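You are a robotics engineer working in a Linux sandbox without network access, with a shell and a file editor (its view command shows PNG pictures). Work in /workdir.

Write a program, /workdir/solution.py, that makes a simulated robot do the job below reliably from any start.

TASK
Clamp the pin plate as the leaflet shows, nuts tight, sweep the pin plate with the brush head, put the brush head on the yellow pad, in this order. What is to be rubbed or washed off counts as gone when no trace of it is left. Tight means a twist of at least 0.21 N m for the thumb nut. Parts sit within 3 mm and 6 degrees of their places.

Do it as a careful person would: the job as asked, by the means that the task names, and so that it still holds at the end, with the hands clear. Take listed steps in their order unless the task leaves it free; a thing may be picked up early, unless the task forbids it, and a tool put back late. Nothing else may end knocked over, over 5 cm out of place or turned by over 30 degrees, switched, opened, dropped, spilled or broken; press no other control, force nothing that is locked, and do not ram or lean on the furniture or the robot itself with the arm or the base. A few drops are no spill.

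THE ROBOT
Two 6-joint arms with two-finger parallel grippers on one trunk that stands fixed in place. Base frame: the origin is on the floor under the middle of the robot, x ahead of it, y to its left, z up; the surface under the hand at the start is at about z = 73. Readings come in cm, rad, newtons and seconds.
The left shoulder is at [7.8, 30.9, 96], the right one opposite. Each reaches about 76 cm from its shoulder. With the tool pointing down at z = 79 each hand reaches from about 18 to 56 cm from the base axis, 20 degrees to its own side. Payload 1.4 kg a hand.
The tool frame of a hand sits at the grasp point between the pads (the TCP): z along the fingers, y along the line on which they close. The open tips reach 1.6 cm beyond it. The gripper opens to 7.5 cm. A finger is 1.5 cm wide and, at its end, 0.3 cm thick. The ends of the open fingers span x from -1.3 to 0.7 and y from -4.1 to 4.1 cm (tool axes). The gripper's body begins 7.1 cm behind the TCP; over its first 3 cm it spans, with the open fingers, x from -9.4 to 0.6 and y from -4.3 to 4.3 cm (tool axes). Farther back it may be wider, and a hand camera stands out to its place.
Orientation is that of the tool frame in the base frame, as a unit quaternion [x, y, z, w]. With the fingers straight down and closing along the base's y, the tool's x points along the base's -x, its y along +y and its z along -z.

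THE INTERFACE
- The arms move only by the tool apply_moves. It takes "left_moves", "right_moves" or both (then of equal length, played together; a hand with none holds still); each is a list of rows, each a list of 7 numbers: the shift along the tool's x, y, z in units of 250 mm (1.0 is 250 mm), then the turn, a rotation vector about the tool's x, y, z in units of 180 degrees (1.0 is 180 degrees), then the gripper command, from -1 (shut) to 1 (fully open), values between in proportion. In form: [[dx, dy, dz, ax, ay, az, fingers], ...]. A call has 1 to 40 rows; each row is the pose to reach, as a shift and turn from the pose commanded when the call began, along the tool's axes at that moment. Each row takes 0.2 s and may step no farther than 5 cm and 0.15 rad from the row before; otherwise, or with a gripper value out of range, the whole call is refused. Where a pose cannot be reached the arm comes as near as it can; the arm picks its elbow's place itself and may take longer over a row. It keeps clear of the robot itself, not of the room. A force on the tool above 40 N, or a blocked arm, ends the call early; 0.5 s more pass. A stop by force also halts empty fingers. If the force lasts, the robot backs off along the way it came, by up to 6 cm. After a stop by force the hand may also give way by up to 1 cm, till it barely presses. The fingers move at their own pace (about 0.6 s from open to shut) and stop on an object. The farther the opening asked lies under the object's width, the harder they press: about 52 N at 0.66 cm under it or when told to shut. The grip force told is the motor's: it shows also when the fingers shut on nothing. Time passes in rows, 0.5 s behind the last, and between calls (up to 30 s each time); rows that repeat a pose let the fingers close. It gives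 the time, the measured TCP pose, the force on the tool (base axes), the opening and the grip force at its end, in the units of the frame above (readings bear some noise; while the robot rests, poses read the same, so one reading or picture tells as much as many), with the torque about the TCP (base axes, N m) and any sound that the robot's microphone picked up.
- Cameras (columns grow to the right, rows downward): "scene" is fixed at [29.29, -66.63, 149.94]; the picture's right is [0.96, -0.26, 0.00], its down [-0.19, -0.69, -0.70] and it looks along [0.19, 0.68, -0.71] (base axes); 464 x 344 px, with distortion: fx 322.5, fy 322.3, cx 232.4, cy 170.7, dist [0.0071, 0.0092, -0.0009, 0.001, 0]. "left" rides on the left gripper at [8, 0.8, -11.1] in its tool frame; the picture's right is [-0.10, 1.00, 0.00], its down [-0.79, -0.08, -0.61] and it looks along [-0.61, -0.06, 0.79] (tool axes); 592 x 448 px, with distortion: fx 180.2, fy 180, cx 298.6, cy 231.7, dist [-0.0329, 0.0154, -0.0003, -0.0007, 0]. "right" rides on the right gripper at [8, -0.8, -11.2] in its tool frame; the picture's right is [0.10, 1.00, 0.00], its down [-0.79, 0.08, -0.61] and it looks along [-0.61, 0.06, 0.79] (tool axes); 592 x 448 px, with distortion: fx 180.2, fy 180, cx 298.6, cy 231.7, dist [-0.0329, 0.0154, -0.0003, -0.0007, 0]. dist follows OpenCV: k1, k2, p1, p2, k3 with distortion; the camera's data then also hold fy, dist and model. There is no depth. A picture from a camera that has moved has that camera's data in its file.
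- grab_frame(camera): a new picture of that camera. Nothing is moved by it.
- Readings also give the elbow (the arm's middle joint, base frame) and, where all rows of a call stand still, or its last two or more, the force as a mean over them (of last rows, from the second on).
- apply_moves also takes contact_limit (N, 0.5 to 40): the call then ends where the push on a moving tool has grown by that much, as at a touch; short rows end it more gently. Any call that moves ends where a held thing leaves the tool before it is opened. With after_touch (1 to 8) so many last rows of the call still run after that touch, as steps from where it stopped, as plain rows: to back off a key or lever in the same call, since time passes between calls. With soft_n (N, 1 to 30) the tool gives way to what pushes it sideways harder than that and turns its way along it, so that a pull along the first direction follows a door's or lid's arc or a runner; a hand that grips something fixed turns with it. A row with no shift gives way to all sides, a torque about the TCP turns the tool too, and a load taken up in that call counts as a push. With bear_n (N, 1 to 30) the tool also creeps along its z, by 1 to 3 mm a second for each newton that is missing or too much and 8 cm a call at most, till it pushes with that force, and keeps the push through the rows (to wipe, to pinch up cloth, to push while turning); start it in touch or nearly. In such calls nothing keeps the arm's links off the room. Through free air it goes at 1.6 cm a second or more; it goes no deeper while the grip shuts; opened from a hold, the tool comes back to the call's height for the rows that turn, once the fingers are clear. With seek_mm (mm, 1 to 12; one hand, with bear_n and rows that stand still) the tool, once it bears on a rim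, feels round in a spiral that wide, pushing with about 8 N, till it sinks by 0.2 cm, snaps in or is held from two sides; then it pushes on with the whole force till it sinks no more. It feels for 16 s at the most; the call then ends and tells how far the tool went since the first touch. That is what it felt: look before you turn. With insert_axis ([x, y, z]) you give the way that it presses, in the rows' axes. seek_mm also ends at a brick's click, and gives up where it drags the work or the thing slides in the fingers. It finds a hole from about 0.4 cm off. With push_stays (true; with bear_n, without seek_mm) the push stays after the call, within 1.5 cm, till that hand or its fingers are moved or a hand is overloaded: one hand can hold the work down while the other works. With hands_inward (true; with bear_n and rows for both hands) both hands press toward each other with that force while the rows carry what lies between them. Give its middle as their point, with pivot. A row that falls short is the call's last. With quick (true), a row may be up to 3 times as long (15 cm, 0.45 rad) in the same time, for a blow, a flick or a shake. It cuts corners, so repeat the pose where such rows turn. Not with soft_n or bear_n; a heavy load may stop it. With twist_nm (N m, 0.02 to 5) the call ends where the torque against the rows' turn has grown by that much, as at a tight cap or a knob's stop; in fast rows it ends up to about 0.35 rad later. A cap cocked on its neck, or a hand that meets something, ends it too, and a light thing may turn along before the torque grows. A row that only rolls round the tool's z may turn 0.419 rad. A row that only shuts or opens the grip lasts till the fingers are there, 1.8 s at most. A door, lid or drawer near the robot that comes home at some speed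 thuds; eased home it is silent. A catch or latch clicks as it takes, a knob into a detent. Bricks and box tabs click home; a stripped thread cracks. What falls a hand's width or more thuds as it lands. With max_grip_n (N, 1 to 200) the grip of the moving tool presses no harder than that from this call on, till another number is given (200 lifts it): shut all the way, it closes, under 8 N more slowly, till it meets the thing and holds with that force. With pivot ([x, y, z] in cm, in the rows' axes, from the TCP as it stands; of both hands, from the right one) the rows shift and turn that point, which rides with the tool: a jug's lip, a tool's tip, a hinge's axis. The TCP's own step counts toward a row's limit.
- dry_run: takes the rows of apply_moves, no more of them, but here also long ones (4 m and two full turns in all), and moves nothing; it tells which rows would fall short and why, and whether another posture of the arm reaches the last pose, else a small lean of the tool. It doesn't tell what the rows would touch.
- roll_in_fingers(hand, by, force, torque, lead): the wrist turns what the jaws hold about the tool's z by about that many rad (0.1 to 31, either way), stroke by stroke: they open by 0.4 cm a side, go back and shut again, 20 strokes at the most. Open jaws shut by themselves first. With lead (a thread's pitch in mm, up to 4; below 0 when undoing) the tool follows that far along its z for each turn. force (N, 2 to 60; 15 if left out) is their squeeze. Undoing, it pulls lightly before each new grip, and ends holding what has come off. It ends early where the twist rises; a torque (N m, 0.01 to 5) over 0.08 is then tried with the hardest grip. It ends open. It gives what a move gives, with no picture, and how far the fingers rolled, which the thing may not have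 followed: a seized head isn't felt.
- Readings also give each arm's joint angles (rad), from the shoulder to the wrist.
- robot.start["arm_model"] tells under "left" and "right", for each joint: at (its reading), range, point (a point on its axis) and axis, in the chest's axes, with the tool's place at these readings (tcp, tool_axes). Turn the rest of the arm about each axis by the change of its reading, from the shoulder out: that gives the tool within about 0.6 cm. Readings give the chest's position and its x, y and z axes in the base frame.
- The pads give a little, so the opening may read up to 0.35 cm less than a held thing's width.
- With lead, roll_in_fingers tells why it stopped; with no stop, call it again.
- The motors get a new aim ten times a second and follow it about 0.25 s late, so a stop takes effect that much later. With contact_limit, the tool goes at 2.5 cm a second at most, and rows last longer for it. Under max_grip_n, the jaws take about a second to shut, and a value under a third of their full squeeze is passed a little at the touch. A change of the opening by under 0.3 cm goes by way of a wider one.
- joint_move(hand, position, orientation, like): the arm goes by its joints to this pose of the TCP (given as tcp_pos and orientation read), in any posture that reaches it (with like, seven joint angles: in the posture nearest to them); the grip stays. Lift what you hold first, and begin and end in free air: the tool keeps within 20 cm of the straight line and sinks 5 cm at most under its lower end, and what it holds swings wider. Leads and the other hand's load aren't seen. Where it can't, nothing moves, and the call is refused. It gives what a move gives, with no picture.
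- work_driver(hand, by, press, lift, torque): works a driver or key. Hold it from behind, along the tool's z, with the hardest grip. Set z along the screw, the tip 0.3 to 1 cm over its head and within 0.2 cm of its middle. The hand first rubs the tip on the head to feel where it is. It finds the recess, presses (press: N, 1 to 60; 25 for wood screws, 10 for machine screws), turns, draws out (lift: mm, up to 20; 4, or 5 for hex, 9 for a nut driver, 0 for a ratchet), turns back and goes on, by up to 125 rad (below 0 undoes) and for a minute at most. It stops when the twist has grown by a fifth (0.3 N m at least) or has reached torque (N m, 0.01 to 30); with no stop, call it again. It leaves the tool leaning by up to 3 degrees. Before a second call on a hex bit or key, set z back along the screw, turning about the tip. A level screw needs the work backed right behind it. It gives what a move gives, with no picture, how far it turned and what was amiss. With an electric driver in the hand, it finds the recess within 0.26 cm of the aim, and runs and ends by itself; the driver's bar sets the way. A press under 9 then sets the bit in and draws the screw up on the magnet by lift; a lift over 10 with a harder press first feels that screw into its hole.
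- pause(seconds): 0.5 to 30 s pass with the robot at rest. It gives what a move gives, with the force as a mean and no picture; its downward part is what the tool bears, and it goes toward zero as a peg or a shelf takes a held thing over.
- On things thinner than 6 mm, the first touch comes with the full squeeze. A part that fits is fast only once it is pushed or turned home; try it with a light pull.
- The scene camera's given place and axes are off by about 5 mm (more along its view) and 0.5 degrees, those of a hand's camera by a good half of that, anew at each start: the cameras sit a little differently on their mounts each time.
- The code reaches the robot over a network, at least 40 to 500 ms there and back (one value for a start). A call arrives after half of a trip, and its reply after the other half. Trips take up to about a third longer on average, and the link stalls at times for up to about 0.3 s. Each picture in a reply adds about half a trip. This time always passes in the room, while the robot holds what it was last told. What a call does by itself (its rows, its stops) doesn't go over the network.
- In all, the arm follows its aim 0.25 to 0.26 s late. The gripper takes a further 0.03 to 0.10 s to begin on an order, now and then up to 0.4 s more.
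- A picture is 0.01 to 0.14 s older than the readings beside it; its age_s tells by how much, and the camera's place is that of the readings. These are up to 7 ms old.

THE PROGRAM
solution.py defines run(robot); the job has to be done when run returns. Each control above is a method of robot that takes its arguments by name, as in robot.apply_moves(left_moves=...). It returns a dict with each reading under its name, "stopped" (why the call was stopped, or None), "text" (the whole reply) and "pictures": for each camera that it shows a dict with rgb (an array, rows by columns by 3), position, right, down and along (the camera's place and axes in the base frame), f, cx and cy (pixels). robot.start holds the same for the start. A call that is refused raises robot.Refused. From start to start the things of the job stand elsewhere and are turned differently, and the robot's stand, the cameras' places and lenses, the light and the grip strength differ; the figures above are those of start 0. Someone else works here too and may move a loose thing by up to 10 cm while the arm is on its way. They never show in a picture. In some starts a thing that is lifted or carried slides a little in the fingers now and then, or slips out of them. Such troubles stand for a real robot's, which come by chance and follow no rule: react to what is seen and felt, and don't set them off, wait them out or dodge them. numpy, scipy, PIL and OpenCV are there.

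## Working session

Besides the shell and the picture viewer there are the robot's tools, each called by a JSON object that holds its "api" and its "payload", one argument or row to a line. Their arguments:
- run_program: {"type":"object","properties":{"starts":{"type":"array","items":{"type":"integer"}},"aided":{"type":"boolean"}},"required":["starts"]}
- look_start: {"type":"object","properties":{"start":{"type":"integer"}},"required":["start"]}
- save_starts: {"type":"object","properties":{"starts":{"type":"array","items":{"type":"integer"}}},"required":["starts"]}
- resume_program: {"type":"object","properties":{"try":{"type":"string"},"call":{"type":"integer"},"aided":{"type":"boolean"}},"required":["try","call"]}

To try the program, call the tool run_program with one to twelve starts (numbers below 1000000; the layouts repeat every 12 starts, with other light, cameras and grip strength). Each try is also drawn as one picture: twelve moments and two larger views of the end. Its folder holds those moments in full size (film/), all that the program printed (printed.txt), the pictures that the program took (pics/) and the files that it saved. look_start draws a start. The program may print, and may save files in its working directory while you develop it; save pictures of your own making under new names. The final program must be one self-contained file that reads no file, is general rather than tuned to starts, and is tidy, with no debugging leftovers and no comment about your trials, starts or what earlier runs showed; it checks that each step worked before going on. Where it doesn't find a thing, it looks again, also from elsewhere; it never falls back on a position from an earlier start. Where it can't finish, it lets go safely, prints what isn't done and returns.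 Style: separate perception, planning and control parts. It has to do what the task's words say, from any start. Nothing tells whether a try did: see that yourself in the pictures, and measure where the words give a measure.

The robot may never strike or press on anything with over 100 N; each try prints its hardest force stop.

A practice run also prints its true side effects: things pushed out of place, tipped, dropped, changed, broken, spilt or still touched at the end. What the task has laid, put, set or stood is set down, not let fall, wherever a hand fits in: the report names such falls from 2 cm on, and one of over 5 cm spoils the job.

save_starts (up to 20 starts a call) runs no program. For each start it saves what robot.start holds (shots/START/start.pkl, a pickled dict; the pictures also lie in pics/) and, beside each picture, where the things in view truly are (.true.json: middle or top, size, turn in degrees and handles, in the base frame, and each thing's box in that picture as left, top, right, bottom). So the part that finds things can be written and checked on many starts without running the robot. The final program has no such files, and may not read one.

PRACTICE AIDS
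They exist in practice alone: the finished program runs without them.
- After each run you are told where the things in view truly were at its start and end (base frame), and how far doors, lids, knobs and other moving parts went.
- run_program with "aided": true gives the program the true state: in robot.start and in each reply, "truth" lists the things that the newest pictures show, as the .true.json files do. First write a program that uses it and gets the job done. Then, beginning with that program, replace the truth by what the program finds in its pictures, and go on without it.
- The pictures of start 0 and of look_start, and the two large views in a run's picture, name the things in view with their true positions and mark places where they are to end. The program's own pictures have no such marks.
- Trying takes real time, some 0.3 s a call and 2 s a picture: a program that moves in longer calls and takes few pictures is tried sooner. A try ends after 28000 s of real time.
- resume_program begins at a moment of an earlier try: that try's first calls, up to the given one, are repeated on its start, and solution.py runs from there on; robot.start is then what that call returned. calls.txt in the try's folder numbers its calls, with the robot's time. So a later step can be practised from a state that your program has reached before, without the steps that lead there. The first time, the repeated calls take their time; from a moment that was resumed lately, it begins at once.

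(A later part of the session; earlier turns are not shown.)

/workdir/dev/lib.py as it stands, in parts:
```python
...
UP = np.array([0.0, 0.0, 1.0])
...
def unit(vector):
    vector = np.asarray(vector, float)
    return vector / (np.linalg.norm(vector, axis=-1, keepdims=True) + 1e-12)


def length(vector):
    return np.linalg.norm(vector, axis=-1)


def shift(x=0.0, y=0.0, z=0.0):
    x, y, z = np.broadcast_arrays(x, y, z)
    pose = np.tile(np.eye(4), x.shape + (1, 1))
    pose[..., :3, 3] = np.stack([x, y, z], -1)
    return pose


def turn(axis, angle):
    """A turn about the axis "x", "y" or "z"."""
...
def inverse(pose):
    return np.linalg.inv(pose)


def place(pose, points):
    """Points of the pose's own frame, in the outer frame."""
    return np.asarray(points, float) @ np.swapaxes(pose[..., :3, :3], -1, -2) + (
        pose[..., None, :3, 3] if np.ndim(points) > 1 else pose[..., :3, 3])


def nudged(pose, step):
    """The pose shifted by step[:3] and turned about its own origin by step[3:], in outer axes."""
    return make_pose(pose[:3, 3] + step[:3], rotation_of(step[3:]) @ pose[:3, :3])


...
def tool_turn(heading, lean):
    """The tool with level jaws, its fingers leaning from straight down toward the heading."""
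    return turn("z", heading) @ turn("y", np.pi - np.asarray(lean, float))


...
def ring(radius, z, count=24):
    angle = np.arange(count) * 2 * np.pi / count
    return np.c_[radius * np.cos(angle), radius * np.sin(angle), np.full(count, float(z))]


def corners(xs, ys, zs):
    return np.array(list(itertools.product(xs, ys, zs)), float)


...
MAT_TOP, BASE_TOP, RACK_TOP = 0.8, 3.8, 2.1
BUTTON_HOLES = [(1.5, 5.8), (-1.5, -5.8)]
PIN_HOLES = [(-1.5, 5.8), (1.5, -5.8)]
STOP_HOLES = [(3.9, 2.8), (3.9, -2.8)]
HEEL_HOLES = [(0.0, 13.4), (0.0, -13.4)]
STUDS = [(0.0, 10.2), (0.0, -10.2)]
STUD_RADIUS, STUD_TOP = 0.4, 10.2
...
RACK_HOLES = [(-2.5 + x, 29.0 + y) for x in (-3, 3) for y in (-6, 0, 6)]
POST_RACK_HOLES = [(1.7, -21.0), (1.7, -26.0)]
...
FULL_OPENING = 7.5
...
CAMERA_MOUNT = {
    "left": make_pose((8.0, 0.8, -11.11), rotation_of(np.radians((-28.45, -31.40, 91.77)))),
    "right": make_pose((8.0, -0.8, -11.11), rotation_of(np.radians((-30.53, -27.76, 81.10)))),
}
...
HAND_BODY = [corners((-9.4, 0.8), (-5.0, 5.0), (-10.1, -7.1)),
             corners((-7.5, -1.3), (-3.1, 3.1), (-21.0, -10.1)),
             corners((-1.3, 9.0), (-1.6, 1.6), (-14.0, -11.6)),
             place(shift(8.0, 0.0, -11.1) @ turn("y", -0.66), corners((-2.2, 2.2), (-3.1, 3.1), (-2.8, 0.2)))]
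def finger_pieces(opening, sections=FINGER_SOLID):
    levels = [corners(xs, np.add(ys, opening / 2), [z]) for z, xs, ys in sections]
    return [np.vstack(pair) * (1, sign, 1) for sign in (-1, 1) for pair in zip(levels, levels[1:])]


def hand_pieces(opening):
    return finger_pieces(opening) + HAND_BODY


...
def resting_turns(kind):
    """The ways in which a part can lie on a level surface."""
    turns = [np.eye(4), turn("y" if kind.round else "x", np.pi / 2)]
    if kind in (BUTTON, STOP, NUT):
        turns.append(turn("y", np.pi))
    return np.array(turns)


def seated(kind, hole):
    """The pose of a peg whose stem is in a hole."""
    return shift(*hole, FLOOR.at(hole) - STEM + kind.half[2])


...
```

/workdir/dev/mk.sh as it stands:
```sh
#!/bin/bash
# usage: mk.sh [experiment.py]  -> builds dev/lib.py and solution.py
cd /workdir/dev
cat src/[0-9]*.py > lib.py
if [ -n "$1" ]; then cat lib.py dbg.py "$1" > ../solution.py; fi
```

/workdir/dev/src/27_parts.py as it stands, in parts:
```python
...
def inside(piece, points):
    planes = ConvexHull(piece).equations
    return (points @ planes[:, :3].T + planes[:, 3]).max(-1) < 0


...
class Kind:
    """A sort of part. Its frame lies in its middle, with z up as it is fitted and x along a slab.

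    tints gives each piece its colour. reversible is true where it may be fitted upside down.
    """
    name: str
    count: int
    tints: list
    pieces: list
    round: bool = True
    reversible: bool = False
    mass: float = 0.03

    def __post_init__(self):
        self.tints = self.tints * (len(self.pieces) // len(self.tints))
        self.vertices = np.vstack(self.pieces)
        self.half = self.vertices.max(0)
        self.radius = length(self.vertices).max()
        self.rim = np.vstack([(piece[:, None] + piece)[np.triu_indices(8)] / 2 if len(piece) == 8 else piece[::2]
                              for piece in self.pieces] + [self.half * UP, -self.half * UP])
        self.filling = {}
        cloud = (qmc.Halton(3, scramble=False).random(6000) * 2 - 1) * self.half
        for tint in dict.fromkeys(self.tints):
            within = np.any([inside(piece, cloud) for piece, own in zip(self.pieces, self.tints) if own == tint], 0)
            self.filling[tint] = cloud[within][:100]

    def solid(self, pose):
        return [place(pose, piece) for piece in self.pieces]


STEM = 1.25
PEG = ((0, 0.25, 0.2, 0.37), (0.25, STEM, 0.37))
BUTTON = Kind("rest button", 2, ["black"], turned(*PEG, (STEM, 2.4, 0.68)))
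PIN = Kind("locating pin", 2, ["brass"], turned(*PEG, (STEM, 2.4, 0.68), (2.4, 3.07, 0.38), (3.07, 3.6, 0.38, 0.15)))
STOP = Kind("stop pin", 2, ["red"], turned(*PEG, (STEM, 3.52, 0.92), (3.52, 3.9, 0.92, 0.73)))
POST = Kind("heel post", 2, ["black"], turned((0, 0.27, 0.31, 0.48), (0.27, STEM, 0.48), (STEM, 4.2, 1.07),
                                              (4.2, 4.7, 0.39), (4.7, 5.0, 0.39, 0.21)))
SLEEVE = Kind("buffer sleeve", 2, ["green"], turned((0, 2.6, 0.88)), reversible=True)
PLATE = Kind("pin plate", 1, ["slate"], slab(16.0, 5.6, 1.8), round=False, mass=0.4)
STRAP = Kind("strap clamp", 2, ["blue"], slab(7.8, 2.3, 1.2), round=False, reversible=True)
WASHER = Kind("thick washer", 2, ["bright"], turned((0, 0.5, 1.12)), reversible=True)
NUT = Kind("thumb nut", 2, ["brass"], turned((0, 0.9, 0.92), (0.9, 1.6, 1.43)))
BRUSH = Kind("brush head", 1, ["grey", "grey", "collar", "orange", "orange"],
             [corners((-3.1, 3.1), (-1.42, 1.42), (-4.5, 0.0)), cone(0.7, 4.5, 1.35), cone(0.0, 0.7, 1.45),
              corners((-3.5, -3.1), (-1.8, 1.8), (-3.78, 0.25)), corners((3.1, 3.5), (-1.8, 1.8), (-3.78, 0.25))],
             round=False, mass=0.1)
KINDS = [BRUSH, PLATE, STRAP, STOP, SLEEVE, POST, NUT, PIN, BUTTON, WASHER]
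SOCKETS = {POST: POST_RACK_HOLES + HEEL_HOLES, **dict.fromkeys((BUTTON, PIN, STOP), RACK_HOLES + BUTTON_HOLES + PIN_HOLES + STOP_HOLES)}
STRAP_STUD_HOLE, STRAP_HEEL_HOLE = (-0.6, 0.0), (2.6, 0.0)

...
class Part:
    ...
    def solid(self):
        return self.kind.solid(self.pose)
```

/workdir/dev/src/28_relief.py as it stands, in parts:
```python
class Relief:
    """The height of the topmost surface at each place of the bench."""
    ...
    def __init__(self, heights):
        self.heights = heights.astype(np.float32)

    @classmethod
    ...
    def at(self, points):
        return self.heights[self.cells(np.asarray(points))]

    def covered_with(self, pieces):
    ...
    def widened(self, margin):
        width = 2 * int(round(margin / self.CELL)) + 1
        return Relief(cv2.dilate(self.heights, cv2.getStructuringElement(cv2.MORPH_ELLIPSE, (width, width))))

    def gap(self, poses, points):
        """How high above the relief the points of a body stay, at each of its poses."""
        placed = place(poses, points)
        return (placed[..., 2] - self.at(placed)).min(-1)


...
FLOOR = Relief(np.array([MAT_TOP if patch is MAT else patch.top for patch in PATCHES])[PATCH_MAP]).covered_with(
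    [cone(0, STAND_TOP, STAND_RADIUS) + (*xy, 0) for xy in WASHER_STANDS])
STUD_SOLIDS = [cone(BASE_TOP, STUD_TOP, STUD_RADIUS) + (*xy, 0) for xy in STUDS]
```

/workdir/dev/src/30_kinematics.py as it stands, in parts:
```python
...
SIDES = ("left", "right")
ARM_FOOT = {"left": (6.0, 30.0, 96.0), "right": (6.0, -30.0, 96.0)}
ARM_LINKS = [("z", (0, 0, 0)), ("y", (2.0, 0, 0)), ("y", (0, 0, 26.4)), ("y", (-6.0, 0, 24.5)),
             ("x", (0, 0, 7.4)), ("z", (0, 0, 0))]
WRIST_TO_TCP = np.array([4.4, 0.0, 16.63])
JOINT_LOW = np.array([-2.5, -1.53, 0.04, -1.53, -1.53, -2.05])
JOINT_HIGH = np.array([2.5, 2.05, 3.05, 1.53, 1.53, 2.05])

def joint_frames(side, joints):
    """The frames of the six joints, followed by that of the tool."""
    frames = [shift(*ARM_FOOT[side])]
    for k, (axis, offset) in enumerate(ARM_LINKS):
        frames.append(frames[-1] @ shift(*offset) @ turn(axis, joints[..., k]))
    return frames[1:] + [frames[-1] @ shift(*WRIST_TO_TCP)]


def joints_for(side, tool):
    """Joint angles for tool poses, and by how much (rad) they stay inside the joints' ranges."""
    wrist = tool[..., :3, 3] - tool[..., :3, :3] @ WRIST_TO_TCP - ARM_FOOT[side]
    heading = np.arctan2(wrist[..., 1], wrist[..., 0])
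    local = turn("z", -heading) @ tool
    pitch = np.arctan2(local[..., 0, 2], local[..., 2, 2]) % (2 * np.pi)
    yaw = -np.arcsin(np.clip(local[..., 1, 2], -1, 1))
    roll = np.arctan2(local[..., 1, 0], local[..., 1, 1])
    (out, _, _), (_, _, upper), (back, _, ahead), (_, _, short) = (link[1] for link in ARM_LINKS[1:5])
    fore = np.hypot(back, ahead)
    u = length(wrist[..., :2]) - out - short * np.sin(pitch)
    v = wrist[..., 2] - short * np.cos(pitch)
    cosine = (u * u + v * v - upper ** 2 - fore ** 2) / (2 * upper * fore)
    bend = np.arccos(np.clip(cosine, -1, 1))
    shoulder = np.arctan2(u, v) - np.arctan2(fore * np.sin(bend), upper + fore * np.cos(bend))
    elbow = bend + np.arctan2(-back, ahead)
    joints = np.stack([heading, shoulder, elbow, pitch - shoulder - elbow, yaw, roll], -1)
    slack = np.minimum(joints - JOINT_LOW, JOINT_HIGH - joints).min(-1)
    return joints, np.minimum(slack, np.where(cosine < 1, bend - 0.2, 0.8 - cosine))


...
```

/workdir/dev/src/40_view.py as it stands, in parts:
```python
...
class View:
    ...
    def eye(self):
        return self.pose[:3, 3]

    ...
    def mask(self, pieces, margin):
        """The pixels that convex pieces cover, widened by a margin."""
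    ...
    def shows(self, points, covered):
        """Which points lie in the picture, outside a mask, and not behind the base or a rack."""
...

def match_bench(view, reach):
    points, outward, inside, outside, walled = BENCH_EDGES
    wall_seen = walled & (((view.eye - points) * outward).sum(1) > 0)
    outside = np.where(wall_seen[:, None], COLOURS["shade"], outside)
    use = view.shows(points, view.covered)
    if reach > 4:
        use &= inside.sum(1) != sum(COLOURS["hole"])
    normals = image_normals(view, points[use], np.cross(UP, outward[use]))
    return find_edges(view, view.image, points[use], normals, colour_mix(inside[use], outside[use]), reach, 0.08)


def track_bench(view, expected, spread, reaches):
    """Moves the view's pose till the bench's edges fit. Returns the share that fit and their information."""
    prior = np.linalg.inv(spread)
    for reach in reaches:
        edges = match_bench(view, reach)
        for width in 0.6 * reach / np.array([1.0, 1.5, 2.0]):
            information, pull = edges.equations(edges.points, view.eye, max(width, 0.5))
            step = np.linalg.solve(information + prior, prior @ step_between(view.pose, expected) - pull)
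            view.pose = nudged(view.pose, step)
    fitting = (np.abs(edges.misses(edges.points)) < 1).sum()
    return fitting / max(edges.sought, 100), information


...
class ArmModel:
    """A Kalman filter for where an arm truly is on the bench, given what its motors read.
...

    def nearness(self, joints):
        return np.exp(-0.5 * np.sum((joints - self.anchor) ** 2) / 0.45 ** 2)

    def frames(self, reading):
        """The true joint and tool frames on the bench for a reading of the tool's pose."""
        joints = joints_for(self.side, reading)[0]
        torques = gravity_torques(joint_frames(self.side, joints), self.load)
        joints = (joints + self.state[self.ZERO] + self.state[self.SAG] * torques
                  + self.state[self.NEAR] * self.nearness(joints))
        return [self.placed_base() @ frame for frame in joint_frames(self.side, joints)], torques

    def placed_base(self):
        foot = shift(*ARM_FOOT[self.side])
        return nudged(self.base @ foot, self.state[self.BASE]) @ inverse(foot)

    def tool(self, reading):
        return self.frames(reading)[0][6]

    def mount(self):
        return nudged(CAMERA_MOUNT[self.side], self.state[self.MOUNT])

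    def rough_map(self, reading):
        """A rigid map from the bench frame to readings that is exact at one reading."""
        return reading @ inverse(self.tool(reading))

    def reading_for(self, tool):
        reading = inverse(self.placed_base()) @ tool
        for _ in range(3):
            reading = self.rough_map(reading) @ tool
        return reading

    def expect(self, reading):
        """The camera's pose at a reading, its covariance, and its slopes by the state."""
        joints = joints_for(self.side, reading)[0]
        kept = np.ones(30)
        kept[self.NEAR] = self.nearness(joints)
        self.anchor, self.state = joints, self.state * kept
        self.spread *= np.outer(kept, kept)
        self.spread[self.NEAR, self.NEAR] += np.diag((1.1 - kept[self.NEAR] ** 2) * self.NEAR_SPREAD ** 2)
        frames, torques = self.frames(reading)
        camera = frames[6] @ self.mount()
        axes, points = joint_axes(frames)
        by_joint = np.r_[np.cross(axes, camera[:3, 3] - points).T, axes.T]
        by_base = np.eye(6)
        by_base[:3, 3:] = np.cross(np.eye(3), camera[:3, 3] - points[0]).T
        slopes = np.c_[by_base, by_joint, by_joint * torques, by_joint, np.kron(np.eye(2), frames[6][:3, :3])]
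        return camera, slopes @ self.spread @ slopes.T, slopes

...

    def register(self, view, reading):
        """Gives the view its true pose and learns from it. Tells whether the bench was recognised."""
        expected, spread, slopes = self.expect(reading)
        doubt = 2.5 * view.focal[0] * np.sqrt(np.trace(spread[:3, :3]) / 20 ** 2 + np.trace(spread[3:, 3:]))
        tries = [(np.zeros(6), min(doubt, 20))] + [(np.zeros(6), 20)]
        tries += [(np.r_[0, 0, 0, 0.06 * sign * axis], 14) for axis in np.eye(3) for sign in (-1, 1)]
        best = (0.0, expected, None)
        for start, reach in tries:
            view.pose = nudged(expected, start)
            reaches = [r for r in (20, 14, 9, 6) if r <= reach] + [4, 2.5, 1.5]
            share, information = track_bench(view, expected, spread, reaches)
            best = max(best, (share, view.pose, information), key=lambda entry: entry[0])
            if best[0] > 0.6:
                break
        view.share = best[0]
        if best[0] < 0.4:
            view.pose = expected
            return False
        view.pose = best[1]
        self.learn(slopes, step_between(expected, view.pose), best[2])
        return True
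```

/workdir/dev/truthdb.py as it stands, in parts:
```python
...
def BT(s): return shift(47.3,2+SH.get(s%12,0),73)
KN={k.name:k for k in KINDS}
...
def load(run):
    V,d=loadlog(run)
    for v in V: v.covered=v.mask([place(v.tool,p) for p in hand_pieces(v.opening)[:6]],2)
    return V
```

View /workdir/start0/pics/000_scene.png

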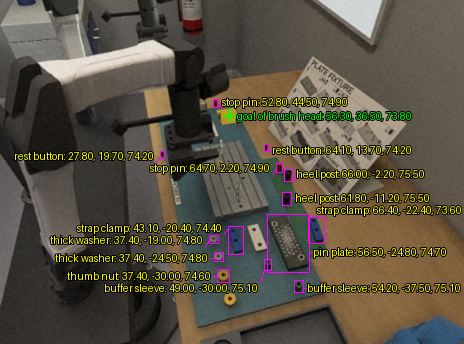

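View /workdir/pics/leaf.png

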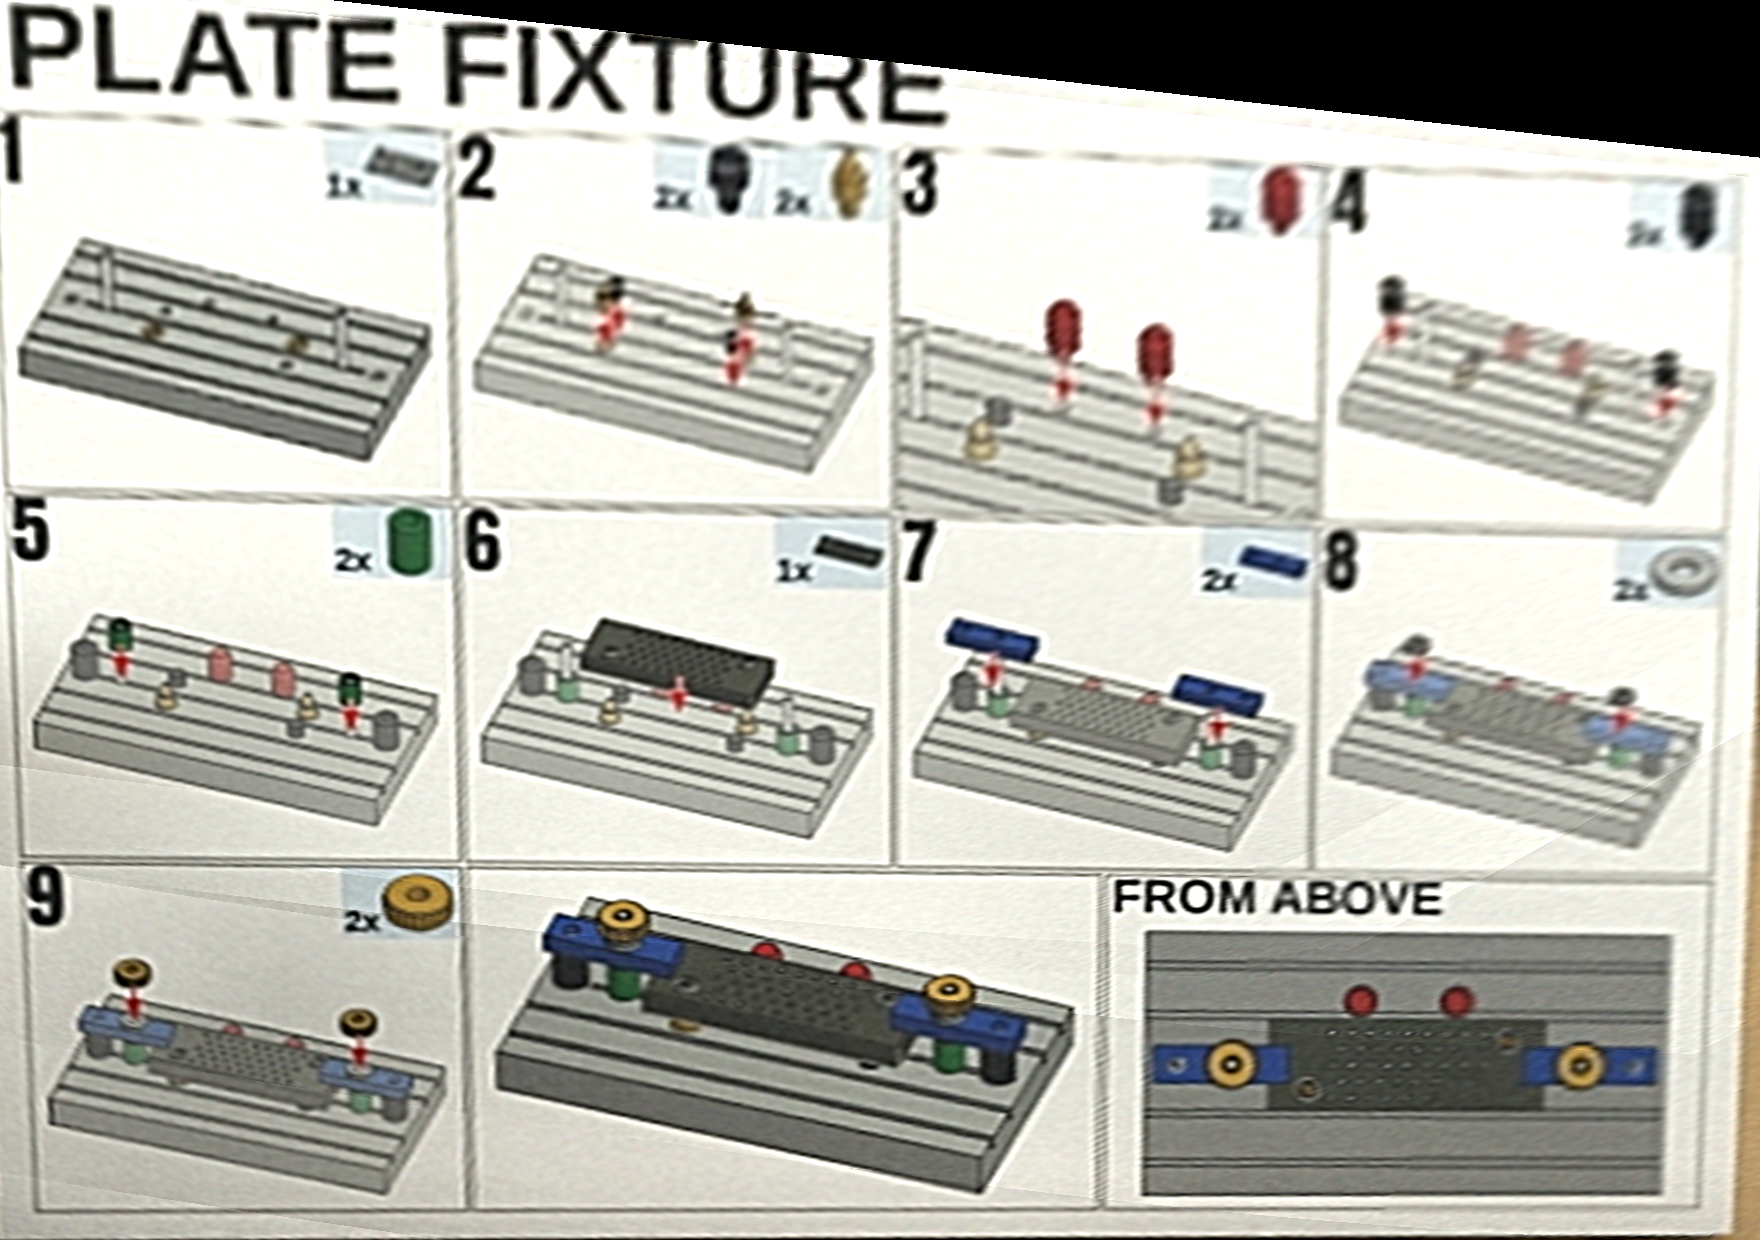

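```bash
cd /workdir/dev; cp -r src src_bak1
python - <<'EOF'
import re
def sub(f,a,b,n=1):
    s=open('src/'+f).read(); assert a in s,(f,a); open('src/'+f,'w').write(s.replace(a,b) if n==0 else s.replace(a,b,n))
# kinematics: batch
sub('30_kinematics.py','JOINT_LOW = np.array([-2.5, -1.53, 0.04, -1.53, -1.53, -2.05])','JOINT_LOW = np.array([-1.6, -1.53, 0.42, -1.53, -1.53, -2.05])')
sub('30_kinematics.py','JOINT_HIGH = np.array([2.5,','JOINT_HIGH = np.array([1.6,')
sub('30_kinematics.py','''"""Joint angles for tool poses, and by how much (rad) they stay inside the joints' ranges."""''','''"""Joint angles for tool poses. The arm is stretched toward a pose that lies too far."""''')
s=open('src/30_kinematics.py').read()
s=s[:s.index('    joints = np.stack([heading')]+'''    return np.stack([heading, shoulder, elbow, pitch - shoulder - elbow, yaw, roll], -1)


def slack_of(joints):
    """By how much (rad) joint angles stay inside their ranges."""
    return np.minimum(joints - JOINT_LOW, JOINT_HIGH - joints).min(-1)


def joint_axes(frames):
    """Directions of the joints' axes and points on them."""
    axes = [frame[..., :3, "xyz".index(link[0])] for frame, link in zip(frames, ARM_LINKS)]
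    return np.stack(axes, -2), np.stack([frame[..., :3, 3] for frame in frames[:6]], -2)


def gravity_torques(frames, load):
    """Torques (N m) that the arm's weight and a load (kg) at the TCP put on the joints."""
    axes, points = joint_axes(frames)
    _, shoulder, elbow, wrist, hand, _ = np.moveaxis(points, -2, 0)
    masses = [(1.3, (shoulder + elbow) / 2, 2), (1.2, (elbow + wrist) / 2, 3), (0.4, hand, 4),
              (0.9, place(frames[6], (-4.4, 0, -10)), 6), (load, frames[6][..., :3, 3], 6)]
    sideways = np.cross(axes, UP)
    return sum(0.0981 * mass * ((centre[..., None, :] - points) * sideways).sum(-1) * (np.arange(6) < carriers)
               for mass, centre, carriers in masses)


'''
open('src/30_kinematics.py','w').write(s)
s=open('src/40_view.py').read()
a=s.index('    def nearness(self');b=s.index('    def expect(self')
s=s[:a]+'''    def nearness(self, joints):
        return np.exp(-0.5 * np.sum((joints - self.anchor) ** 2, -1, keepdims=True) / 0.45 ** 2)

    def torques(self, joints):
        return gravity_torques(joint_frames(self.side, joints), self.load)

    def joint_errors(self, joints):
        return (self.state[self.ZERO] + self.state[self.SAG] * self.torques(joints)
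                + self.state[self.NEAR] * self.nearness(joints))

    def placed_base(self):
        foot = shift(*ARM_FOOT[self.side])
        return nudged(self.base @ foot, self.state[self.BASE]) @ inverse(foot)

    def shoulder(self):
        return place(self.placed_base(), ARM_FOOT[self.side])

    def mount(self):
        return nudged(CAMERA_MOUNT[self.side], self.state[self.MOUNT])

    def frames(self, joints):
        """The true joint and tool frames on the bench when the motors read these angles."""
        base = self.placed_base()
        return [base @ frame for frame in joint_frames(self.side, joints + self.joint_errors(joints))]

    def tool(self, reading):
        return self.frames(joints_for(self.side, reading))[6]

    def joints_at(self, tool, rounds=3):
        """What the motors read when the tool truly has a pose on the bench."""
        true = joints_for(self.side, inverse(self.placed_base()) @ tool)
        joints = true - self.joint_errors(self.anchor)
        for _ in range(rounds):
            joints = true - self.joint_errors(joints)
        return joints

    def reading_for(self, tool):
        return joint_frames(self.side, self.joints_at(tool))[6]

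'''+s[b:]
s=s.replace("joints = joints_for(self.side, reading)[0]\n        kept","joints = joints_for(self.side, reading)\n        kept")
s=s.replace("frames, torques = self.frames(reading)\n","frames, torques = self.frames(joints), self.torques(joints)\n")
s=s.replace("def match_bench(view, reach):","def match_bench(view, covered, reach):").replace("use = view.shows(points, view.covered)","use = view.shows(points, covered)")
s=s.replace("def track_bench(view, expected, spread, reaches):","def track_bench(view, covered, expected, spread, reaches):").replace("edges = match_bench(view, reach)","edges = match_bench(view, covered, reach)")
s=s.replace('''    def register(self, view, reading):
        """Gives the view its true pose and learns from it. Tells whether the bench was recognised."""
        expected, spread, slopes = self.expect(reading)
''','''    def register(self, view, reading, clutter):
        """Gives the view its true pose and learns from it. Tells whether the bench was recognised."""
        expected, spread, slopes = self.expect(reading)
        view.pose = expected
        covered = view.covered | view.mask(clutter, 2)
''').replace("track_bench(view, expected, spread, reaches)","track_bench(view, covered, expected, spread, reaches)")
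open('src/40_view.py','w').write(s)

# relief: cached widening
sub('28_relief.py','''        self.heights = heights.astype(np.float32)
''','''        self.heights, self.wider = heights.astype(np.float32), {}
''')
sub('28_relief.py','''        width = 2 * int(round(margin / self.CELL)) + 1
        return Relief(cv2.dilate(self.heights, cv2.getStructuringElement(cv2.MORPH_ELLIPSE, (width, width))))
''','''        if margin not in self.wider:
            width = 2 * int(round(margin / self.CELL)) + 1
            disc = cv2.getStructuringElement(cv2.MORPH_ELLIPSE, (width, width))
            self.wider[margin] = Relief(cv2.dilate(self.heights, disc))
        return self.wider[margin]
''')
sub('27_parts.py','''    tints gives each piece its colour. reversible is true where it may be fitted upside down.
''','''    tints gives each piece its colour, handle numbers the piece by which it is held, and
    reversible is true where it may be fitted upside down.
''')
sub('27_parts.py','''    round: bool = True
''','''    handle: int = 0
    round: bool = True
''')
sub('27_parts.py','''        self.radius = length''','''        self.width = np.ptp(self.pieces[self.handle][:, 1])
        self.radius = length''')
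sub('27_parts.py','(STEM, 2.4, 0.68)))','(STEM, 2.4, 0.68)), 2)')
sub('27_parts.py','(3.07, 3.6, 0.38, 0.15)))','(3.07, 3.6, 0.38, 0.15)), 2)')
sub('27_parts.py','(3.52, 3.9, 0.92, 0.73)))','(3.52, 3.9, 0.92, 0.73)), 2)')
sub('27_parts.py','(4.7, 5.0, 0.39, 0.21)))','(4.7, 5.0, 0.39, 0.21)), 2)')
sub('27_parts.py','(0.9, 1.6, 1.43)))','(0.9, 1.6, 1.43)), 1)')
sub('27_parts.py','             round=False, mass=0.1)','             1, round=False, mass=0.1)')
EOF
cat > src/55_grips.py <<'EOF'
# --------------------------------------------------------------------------------------
# Planning: ways to hold a part, and what it costs to use them at a place.
# --------------------------------------------------------------------------------------

PINCH = np.array([0.0, 0.0, 0.95])
PAD_LOW, PAD_HIGH = np.array([-0.6, -0.6]), np.array([0.55, 1.57])
JAW_PLAY = 1.1
LEAST_SLACK = 0.05


def surface_points(piece, spacing):
    """Points all over a piece that is given by eight corners."""
    cube = piece.reshape(2, 2, 2, 3)
    counts = [int(np.ceil(length(np.diff(cube, axis=axis)).max() / spacing)) + 1 for axis in range(3)]
    weights = [np.linspace((1, 0), (0, 1), count) for count in counts]
    outer = np.ones(counts, bool)
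    outer[1:-1, 1:-1, 1:-1] = False
    return np.einsum("ia,jb,kc,abcd->ijkd", *weights, cube)[outer]


@functools.cache
def hand_points(opening):
    """Points on the fingertips, on the rest of the fingers, and on the hand's body."""
    fingers = finger_pieces(opening)
    return [np.vstack([surface_points(piece, spacing) for piece in pieces])
            for pieces, spacing in ((fingers[::2], 0.4), (fingers[1::2], 0.8), (HAND_BODY, 1.6))]


def open_width(kind):
    return min(kind.width + JAW_PLAY, FULL_OPENING)


@functools.cache
def grips_for(kind):
    """Tool poses in a part's frame that hold it, and the cost of each."""
    handle = kind.pieces[kind.handle]
    low, high, flat = handle.min(0), handle.max(0), len(handle) == 8
    if flat:
        spins, offsets = (0, np.pi), np.linspace(-1, 1, 5) * (0.7 if kind is PLATE else 2.4)
    else:
        spins, offsets = (0,) if kind.round else np.arange(12) * np.pi / 6, (0,) if kind is BRUSH else (-0.45, -0.22, 0, 0.22, 0.45)
    heights = np.linspace(low[2] + 0.25, high[2] + 0.25, int(np.clip((high[2] - low[2]) / 0.35, 4, 7)))
    spin, offset, height, pitch = np.array(list(itertools.product(spins, offsets, heights, np.radians(np.arange(-180, 180, 5))))).T
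    tools = turn("z", spin) @ shift(offset, 0, height) @ tool_turn(0, pitch) @ shift(*-PINCH)

    face = corners(np.arange(low[0], high[0], 0.15) if flat else [0], [0], np.arange(low[2] + 0.025, high[2], 0.05))
    on_pad = place(inverse(tools), face)[..., ::2]
    contact = np.clip(np.minimum(on_pad - PAD_LOW, PAD_HIGH - on_pad).min(-1) / 0.25, 0, 1).sum(1)
    contact = np.minimum(contact / min(contact.max(), np.inf if flat else 28), 1)
    costs = 3 * (1 - contact) + np.abs(offset) * (0.25 if kind is STRAP else 1.5)
    usable = contact > 0.33
    if not kind.round:
        tips, shanks, body = hand_points(kind.width + 0.3)
        for k in np.flatnonzero(usable):
            points = place(tools[k], np.vstack([tips[::3], shanks[::3], body]))
            near = points[(np.abs(points) < kind.half + 0.1).all(1)]
            usable[k] = not any(inside(piece, near).any() for piece in kind.pieces if len(near))
    return tools[usable], costs[usable]


def symmetries(kind):
    """The turns that leave a part as it was."""
    turns = turn("z", np.arange(24) * np.pi / 12 if kind.round else [0] if kind is STRAP else [0, np.pi])
    return np.concatenate([turns, turn("x", np.pi) @ turns]) if kind.reversible else turns


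def reach_costs(model, tools, rise):
    """What it costs an arm to take up tool poses and to move straight up from them."""
    costs = np.zeros(len(tools))
    for height in (0.0, rise):
        joints = model.joints_at(shift(z=height) @ tools, rounds=0)
        slack = slack_of(joints)
        costs += np.where(slack > LEAST_SLACK, 1.2 * np.maximum(1 - slack / 0.3, 0) ** 2 + 0.08 * joints[:, 5] ** 2, np.inf)
    return costs


def crowding_costs(kind, tools, obstacles, opening):
    """What it costs to have the hand, open or shut on a part, at tool poses among obstacles."""
    tips, shanks, body = hand_points(opening)
    tips = np.vstack([tips, hand_points(kind.width)[0]])
    tests = [(body, 1.0, 0.3, np.inf), (tips, 0.125, 0.1, np.inf), (shanks, 0.375, 0.15, np.inf),
             (tips, 0.25, 0.2, 1.5), (tips, 0.5, 0.2, 1.0), (tips, 0.875, 0.3, 0.5),
             (shanks, 0.875, 0.6, 1.0), (body, 1.5, 1.0, 1.0)]
    costs = np.zeros(len(tools))
    for points, margin, headroom, price in tests:
        live = np.flatnonzero(np.isfinite(costs))
        costs[live[obstacles.widened(margin).gap(tools[live], points) < headroom]] += price
    return costs


class Site:
    """A place where a part rests, with the cost of holding it there for each arm, grip and turn.

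    depth is how far the part slides straight down into the place. The costs leave out what
    stands around until check has been called for a grip.
    """

    def __init__(self, kind, pose, depth, obstacles, models, price=0.0, skews=None):
        self.kind, self.pose, self.depth, self.obstacles = kind, pose, depth, obstacles
        self.skewed = skews is not None
        self.opening = min(open_width(kind) + 1.3 * self.skewed, FULL_OPENING)
        skews, skew_costs = skews or ([np.eye(4)], [0.0])
        self.turns = np.concatenate([skew @ symmetries(kind) for skew in skews])
        self.grips, grip_costs = grips_for(kind)
        self.checked = np.zeros(len(self.grips), bool)
        self.costs = np.full((len(models), len(self.grips), len(self.turns)), np.inf, np.float32)

        downward = -self.grips[:, :3, 2] @ (pose @ self.turns)[:, 2, :3].T
        grips, turns = np.nonzero(downward > 0.5)
        tools = self.tools(grips, turns)
        clear = FLOOR.gap(tools, np.vstack(hand_pieces(self.opening))) > 0.1
        grips, turns, tools = grips[clear], turns[clear], tools[clear]
        common = (price + grip_costs[grips] / 2 + 3 * (1 - downward[grips, turns])
                  + np.repeat(skew_costs, len(self.turns) // len(skews))[turns])
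        for costs, model in zip(self.costs, models):
            costs[grips, turns] = common + reach_costs(model, tools, depth + 1.5)
        self.least = self.costs.min(2)

    def tools(self, grips, turns):
        return self.pose @ self.turns[turns] @ self.grips[grips]

    @functools.cached_property
    def own_relief(self):
        return Relief(np.full(FLOOR.heights.shape, -9.0)).covered_with(self.kind.solid(self.pose)).widened(0.25)

    def check(self, grips):
        grips = grips[~self.checked[grips]]
        self.checked[grips] = True
        rows, turns = np.nonzero(np.isfinite(self.costs[:, grips]).any(0))
        if len(rows):
            tools = self.tools(grips[rows], turns)
            touching = self.own_relief.gap(tools, np.vstack(hand_points(self.opening))) < 0.1
            crowding = crowding_costs(self.kind, tools, self.obstacles, self.opening)
            self.costs[:, grips[rows], turns] += np.where(touching, np.inf, crowding)
            self.least = self.costs.min(2)

    def best_turn(self, arm, grip):
        return self.turns[self.costs[arm, grip].argmin()]


EOF
cat > src/60_plan.py <<'EOF'
# --------------------------------------------------------------------------------------
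# Planning: from where a part lies to where it belongs, and ways through the air.
# --------------------------------------------------------------------------------------

REGRASP_COST = 9.0
HEADROOM = 2.0


@dataclass(eq=False)
class Goal:
    """Where a part belongs. It slides down by depth into the place, the last drop of it on its own."""
    kind: Kind
    pose: np.ndarray
    depth: float
    drop: float = 0.0
    part: Part = None


def on_stud(kind, stud, level, drop=0.0):
    pose = shift(*stud, BASE_TOP + level + kind.half[2]) @ turn("z", np.sign(stud[1]) * np.pi / 2)
    if kind is STRAP:
        pose = pose @ shift(-STRAP_STUD_HOLE[0])
    return Goal(kind, pose, STUD_TOP - BASE_TOP - level, drop)


def leaflet_steps():
    """The goals of each step of the leaflet."""
    def pegs(kind, holes):
        return [Goal(kind, seated(kind, hole), STEM) for hole in holes]

    return [pegs(BUTTON, BUTTON_HOLES), pegs(PIN, PIN_HOLES), pegs(STOP, STOP_HOLES), pegs(POST, HEEL_HOLES),
            [on_stud(SLEEVE, stud, 0.0) for stud in STUDS],
            [Goal(PLATE, shift(z=PLATE_TOP - PLATE.half[2]) @ turn("z", np.pi / 2), 1.2)],
            [on_stud(STRAP, stud, 2.95) for stud in STUDS],
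            [on_stud(WASHER, stud, 4.15, drop=0.5) for stud in STUDS],
            [on_stud(NUT, stud, 4.65) for stud in STUDS]]


@dataclass
class Move:
    """One pick and place. goal is None where the part is only put down to be taken anew."""
    cost: float
    part: Part
    arm: int
    grip: np.ndarray
    source: Site
    source_turn: np.ndarray
    target: Site
    target_turn: np.ndarray
    goal: Goal = None


def cheapest_chain(source, stops, targets):
    """The cheapest sites from a source to a target, by way of two stops at most, with its cost."""
    def links(these, those):
        costs = np.array([site.least.ravel() for site in those])
        return np.array([(site.least.ravel() + costs).min(1) for site in these])

    direct = links([source], targets)[0] + (np.inf if source.skewed else 0)
    best = (direct.min(), [source, targets[direct.argmin()]])
    if stops:
        there, onward = links([source], stops)[0] + REGRASP_COST, links(stops, targets)
        ends, onward = onward.argmin(1), onward.min(1)
        k = (there + onward).argmin()
        best = min(best, (there[k] + onward[k], [source, stops[k], targets[ends[k]]]), key=first)
        if best[0] > there.min() + REGRASP_COST + onward.min():
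            near, far = np.argsort(there)[:40], np.argsort(onward)[:40]
            totals = there[near, None] + links([stops[i] for i in near], [stops[j] for j in far]) + onward[far]
            i, j = np.unravel_index(totals.argmin(), totals.shape)
            chain = [source, stops[near[i]], stops[far[j]], targets[ends[far[j]]]]
            best = min(best, (totals[i, j] + REGRASP_COST, chain), key=first)
    return best


def first_move(part, source, stops, targets):
    """The first move of the cheapest chain whose grips are all clear of what stands around."""
    while True:
        cost, chain = cheapest_chain(source, stops, targets)
        if not np.isfinite(cost):
            return None
        settled = True
        for start, end in zip(chain, chain[1:]):
            order = np.argsort((start.least + end.least).min(0))
            if not (start.checked & end.checked)[order[0]]:
                settled = False
                start.check(order[:60])
                end.check(order[:60])
        if settled:
            target = chain[1]
            arm, grip = np.unravel_index((source.least + target.least).argmin(), source.least.shape)
            return Move(cost, part, arm, source.grips[grip], source, source.best_turn(arm, grip),
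                        target, target.best_turn(arm, grip))


def free_spots(obstacles, radius, count):
    """Level places on the mat with room around them, spread out from its front edge on."""
    spots = corners(np.arange(-15.0, 11, 2), np.arange(-38.0, 39, 2), [0])
    around = spots[:, None] + np.vstack([ring(r, 0, 40) for r in np.arange(0.1, radius + 0.4, 0.4)])
    spots = spots[(np.abs(obstacles.at(around[..., :2]) - MAT_TOP).max(1) < 0.05)]
    chosen = []
    while len(spots) and len(chosen) < count:
        chosen.append(spots[0])
        spots = spots[length(spots - spots[0]) > 8.5]
    return chosen


def stopping_sites(kind, obstacles, models):
    """Places where a part can be put down in order to take it in another way."""
    holes = POST_RACK_HOLES if kind is POST else RACK_HOLES if kind in SOCKETS else []
    sites = [Site(kind, seated(kind, hole), STEM, obstacles, models, price=1.0)
             for hole in holes if obstacles.widened(1.5).at(hole) < RACK_TOP + 0.05]
    rests = [] if kind in SOCKETS else [np.eye(4)]
    rests += [] if kind in (PLATE, WASHER) else [resting_turns(kind)[1]]
    for spot, rest in itertools.product(free_spots(obstacles, kind.radius + 0.7, 12), rests):
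        upright = rest[2, 2] > 0.5
        for heading in np.arange(1 if upright and kind.round else 12) * np.pi / 6:
            pose = shift(*spot) @ turn("z", heading) @ rest
            pose[2, 3] -= FLOOR.gap(pose, kind.rim)
            sites.append(Site(kind, pose, 0.0, obstacles, models, price=0.0 if upright else 1.0))
    return sites


def skews():
    """Turns by which the jaws may be askew when they shut on a slab, and what each costs."""
    yaw, roll = np.array(list(itertools.product((0, -12, 12, -24, 24, -36, 36), (0, -6, 6, -12, 12)))).T
    return list(turn("z", np.radians(yaw)) @ turn("x", np.radians(roll))), list((yaw / 14) ** 2 + (roll / 7) ** 2)


def resting_depth(part):
    """How far a part has to be drawn up to come free of a hole or a stud."""
    x, y, z = part.pose[:3, 3]
    if any(length(np.subtract((x, y), stud)) < 1 for stud in STUDS):
        return max(STUD_TOP - z + part.kind.half[2], 0.0)
    return float(np.clip(-FLOOR.gap(part.pose, part.kind.rim), 0, STEM))


def plan_move(scene, models, parts, goals):
    """The next move toward getting one of the parts to one of the goals, or None."""
    def cheapest(regrasp):
        moves = []
        for part in parts:
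            kind, obstacles = part.kind, scene.relief(without=part)
            targets = [Site(kind, shift(z=goal.drop) @ goal.pose, goal.depth - goal.drop, obstacles, models) for goal in goals]
            stops = stopping_sites(kind, obstacles, models) if regrasp else []
            for skew in (None, skews()) if regrasp and kind is STRAP else (None,):
                move = first_move(part, Site(kind, part.pose, resting_depth(part), obstacles, models, skews=skew), stops, targets)
                if move:
                    move.goal = dict(zip(targets, goals)).get(move.target)
                    moves.append(move)
        return min(moves, key=lambda move: move.cost, default=None)

    move = cheapest(regrasp=False)
    return move if move and move.cost < REGRASP_COST + 4 else cheapest(regrasp=True)


def route(model, start, end, points, obstacles):
    """Joint angles along a way that leaves and enters two tool poses upright and keeps above the obstacles."""
    def nearest_joints(tools):
        return np.clip(model.joints_at(tools, rounds=1), JOINT_LOW + LEAST_SLACK / 2, JOINT_HIGH - LEAST_SLACK / 2)

    def column(pose, height):
        return nearest_joints(shift(z=np.linspace(0, height, int(height / 0.5) + 2)) @ pose)

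    ends = nearest_joints(np.array([start, end]))
    count = int(np.abs(ends[1] - ends[0]).max() / 0.02) + 3
    direct = model.frames(np.linspace(*ends, count))[6]
    inward = unit((model.shoulder() - direct[:, :3, 3]) * (1, 1, 0)) * np.sin(np.linspace(0, np.pi, count))[:, None]
    apart = np.maximum(np.abs(np.arange(count) - np.arange(count)[:, None]) - 5, 0)
    ways = []
    for pull in (0, 4, 8, 14, 20):
        lift = np.zeros(count)
        for _ in range(5):
            joints = nearest_joints(shift(*(pull * inward + lift[:, None] * UP).T) @ direct)
            lack = HEADROOM - obstacles.widened(1.5).gap(model.frames(joints)[6], points)
            if lack.max() < 0.3:
                break
            lift = np.clip((lift + np.maximum(lack, 0) - 0.3 * apart).max(1), 0, 20)
        ways.append((lift.max() + 0.6 * pull + 10 * max(lack.max() - 0.3, 0), lack.max(), lift, joints))
        if ways[-1][0] < 0.6 * pull + 6:
            break
    _, lack, lift, joints = min(ways, key=first)
    if lack > HEADROOM - 0.5:
        return None
    return [column(direct[0], lift[0]), joints, column(direct[-1], lift[-1])[::-1]]


EOF
sed -i 's/^STRAP_STUD_HOLE, STRAP_HEEL_HOLE/PLATE_TOP = BASE_TOP + 2.95\nSTRAP_STUD_HOLE, STRAP_HEEL_HOLE/' src/27_parts.py
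cat > tplan.py <<'EOF'
from truthdb import *
class Sc:
    def __init__(s,L):
        s.furnishings,P=pickle.load(open(f'det{L}.pkl','rb'));s.parts=[Part(KN[n],T) for n,T in P]
        for p in s.parts:
            if p.kind in(PLATE,STRAP) and p.pose[2,2]<0: p.pose=p.pose@turn('x',np.pi)
    def relief(s,without=None): return FLOOR.covered_with(STUD_SOLIDS+s.furnishings+[q for p in s.parts if p is not without for q in p.solid])
def desc(T):
    z=T[:3,2];return f'lean{np.degrees(np.arccos(-z[2])):3.0f} hd{np.degrees(np.arctan2(-T[0,1],T[1,1])):5.0f} pit{np.degrees(np.arcsin(-T[2,0])):4.0f} jaw{np.degrees(np.arcsin(T[2,1])):4.0f}'
if __name__=='__main__':
  for L in map(int,sys.argv[1:]):
    sc=Sc(L);M=[ArmModel(h,BT(L)) for h in SIDES];print('== L',L)
    for m in M: m.anchor=np.array([0,.8,1.2,1,0,0])
    steps=leaflet_steps()+[[Goal(BRUSH,shift(9,34.5,5.3)@turn('z',a),0) for a in(0,np.pi/2)]]
    for goals in steps:
        for _ in range(7):
            G=[g for g in goals if g.part is None];P=[p for p in sc.parts if p.kind is goals[0].kind and not p.fitted]
            if not G or not P: break
            t=time.time();m=plan_move(sc,M,P,G)
            if m is None: print('   NO PLAN',P[0].kind.name,[(p.pose[:3,3],p.pose[:3,2]) for p in P],f'{time.time()-t:.1f}s');[setattr(p,'fitted',True) or setattr(p,'pose',g.pose) for p,g in zip(P,G)];break
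            if m.cost>7 or not m.goal or len(sys.argv)==2: print(f'{m.part.kind.name:14s}{SIDES[m.arm]:6s}{m.cost:5.1f}',m.part.pose[:3,3].round(1),desc(m.source.pose@m.source_turn@m.grip),'skew'*m.source.skewed,'->',m.target.pose[:3,3].round(1),desc(m.target.pose@m.target_turn@m.grip),'' if m.goal else 'STOP',f'{time.time()-t:.1f}s')
            m.part.pose=m.target.pose
            if m.goal: m.goal.part=m.part;m.part.fitted=True;m.part.pose=m.goal.pose
EOF
./mk.sh; OMP_NUM_THREADS=1 python -c "
from truthdb import *
for k in KINDS:
    t=time.time();g=grips_for(k);print(k.name,len(g[0]),round(time.time()-t,1))
print([len(p) for p in hand_points(3.)])"; OMP_NUM_THREADS=1 timeout 500 python tplan.py 9
```

```text
brush head 2810 2.0
pin plate 2930 1.6
strap clamp 2470 0.3
stop pin 1644 0.0
buffer sleeve 1982 0.0
heel post 2003 0.0
thumb nut 1195 0.0
locating pin 1066 0.0
rest button 1066 0.0
thick washer 1263 0.0
[348, 1096, 422]
== L 9
rest button   left    1.4 [ 7. 38.  2.] lean  5 hd    8 pit   5 jaw  -0  -> [1.5 5.8 3.7] lean  5 hd  -30 pit   5 jaw   0  0.6s
rest button   left    3.7 [17.6  8.7  1.2] lean 40 hd  -59 pit  40 jaw  -0  -> [-1.5 -5.8  3.7] lean 40 hd  -45 pit  40 jaw   0  0.1s
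locating pin  left    1.4 [ 3.3 36.7  2.6] lean  0 hd   18 pit   0 jaw  -0  -> [-1.5  5.8  4.3] lean  0 hd  -15 pit   0 jaw   0  0.7s
locating pin  left    3.2 [11.8 16.3  2.6] lean 15 hd   -7 pit  15 jaw  -0  -> [ 1.5 -5.8  4.3] lean 15 hd  -30 pit  15 jaw   0  0.2s
stop pin      left    0.2 [-2.9 41.3  2.7] lean 15 hd   14 pit  15 jaw   0  -> [3.9 2.8 4.5] lean 15 hd  -30 pit  15 jaw   0  0.9s
stop pin      left    0.4 [14.3 32.2  1.9] lean 20 hd    5 pit  20 jaw   0  -> [ 3.9 -2.8  4.5] lean 20 hd  -30 pit  20 jaw   0  0.4s
heel post     right   1.0 [13.1 -6.9  3.3] lean 30 hd   38 pit  30 jaw  -0  -> [  0.  -13.4   5. ] lean 30 hd   90 pit  30 jaw   0  0.9s
heel post     left    1.5 [19.3  5.1  2.5] lean 40 hd  -22 pit  40 jaw   0  -> [ 0.  13.4  5. ] lean 40 hd  -60 pit  40 jaw   0  0.3s
buffer sleeve right   2.4 [ 17.6 -21.2   1.4] lean 30 hd    9 pit  30 jaw  -0  -> [  0.  -10.2   5.1] lean 25 hd   90 pit  25 jaw   0  2.2s
buffer sleeve right   3.9 [ 10.7 -11.7   2.1] lean 35 hd   11 pit  35 jaw  -0  -> [ 0.  10.2  5.1] lean 35 hd   60 pit  35 jaw  -0  0.7s
pin plate     right   2.4 [  9.2 -26.8   1.7] lean 15 hd   90 pit  15 jaw   1  -> [0.  0.  5.8] lean 15 hd   90 pit  15 jaw   0  1.7s
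strap clamp   right   2.9 [ -4.2 -35.1   1.4] lean  0 hd   90 pit  -0 jaw   0  -> [  0.  -10.8   7.4] lean  0 hd   90 pit   0 jaw   0  0.5s
strap clamp   right   7.3 [ -4.2 -22.4   1.4] lean 40 hd   90 pit  40 jaw   0  -> [ 0.  10.8  7.4] lean 40 hd   90 pit  40 jaw   0  0.1s
thick washer  right   2.0 [ -9.9 -21.    1.9] lean  5 hd   14 pit   5 jaw   0  -> [  0.  -10.2   8.7] lean  5 hd   30 pit   5 jaw   0  3.3s
thick washer  right   3.6 [ -9.9 -26.5   2. ] lean 14 hd  -28 pit  13 jaw   4  -> [ 0.  10.2  8.7] lean 30 hd   45 pit  30 jaw   0  0.7s
thumb nut     right   0.0 [ -9.9 -32.    1.6] lean  5 hd   -3 pit   5 jaw   0  -> [  0.  -10.2   9.2] lean  5 hd   30 pit   5 jaw   0  1.0s
thumb nut     right   0.9 [ 11.1 -41.    1.6] lean 30 hd  -11 pit  30 jaw   0  -> [ 0.  10.2  9.2] lean 30 hd   45 pit  30 jaw   0  0.5s
brush head    left    0.1 [ 6.8 27.6  5.3] lean 10 hd   25 pit  10 jaw   0  -> [ 9.  34.5  5.3] lean 10 hd   -0 pit  10 jaw   0  2.2s
```

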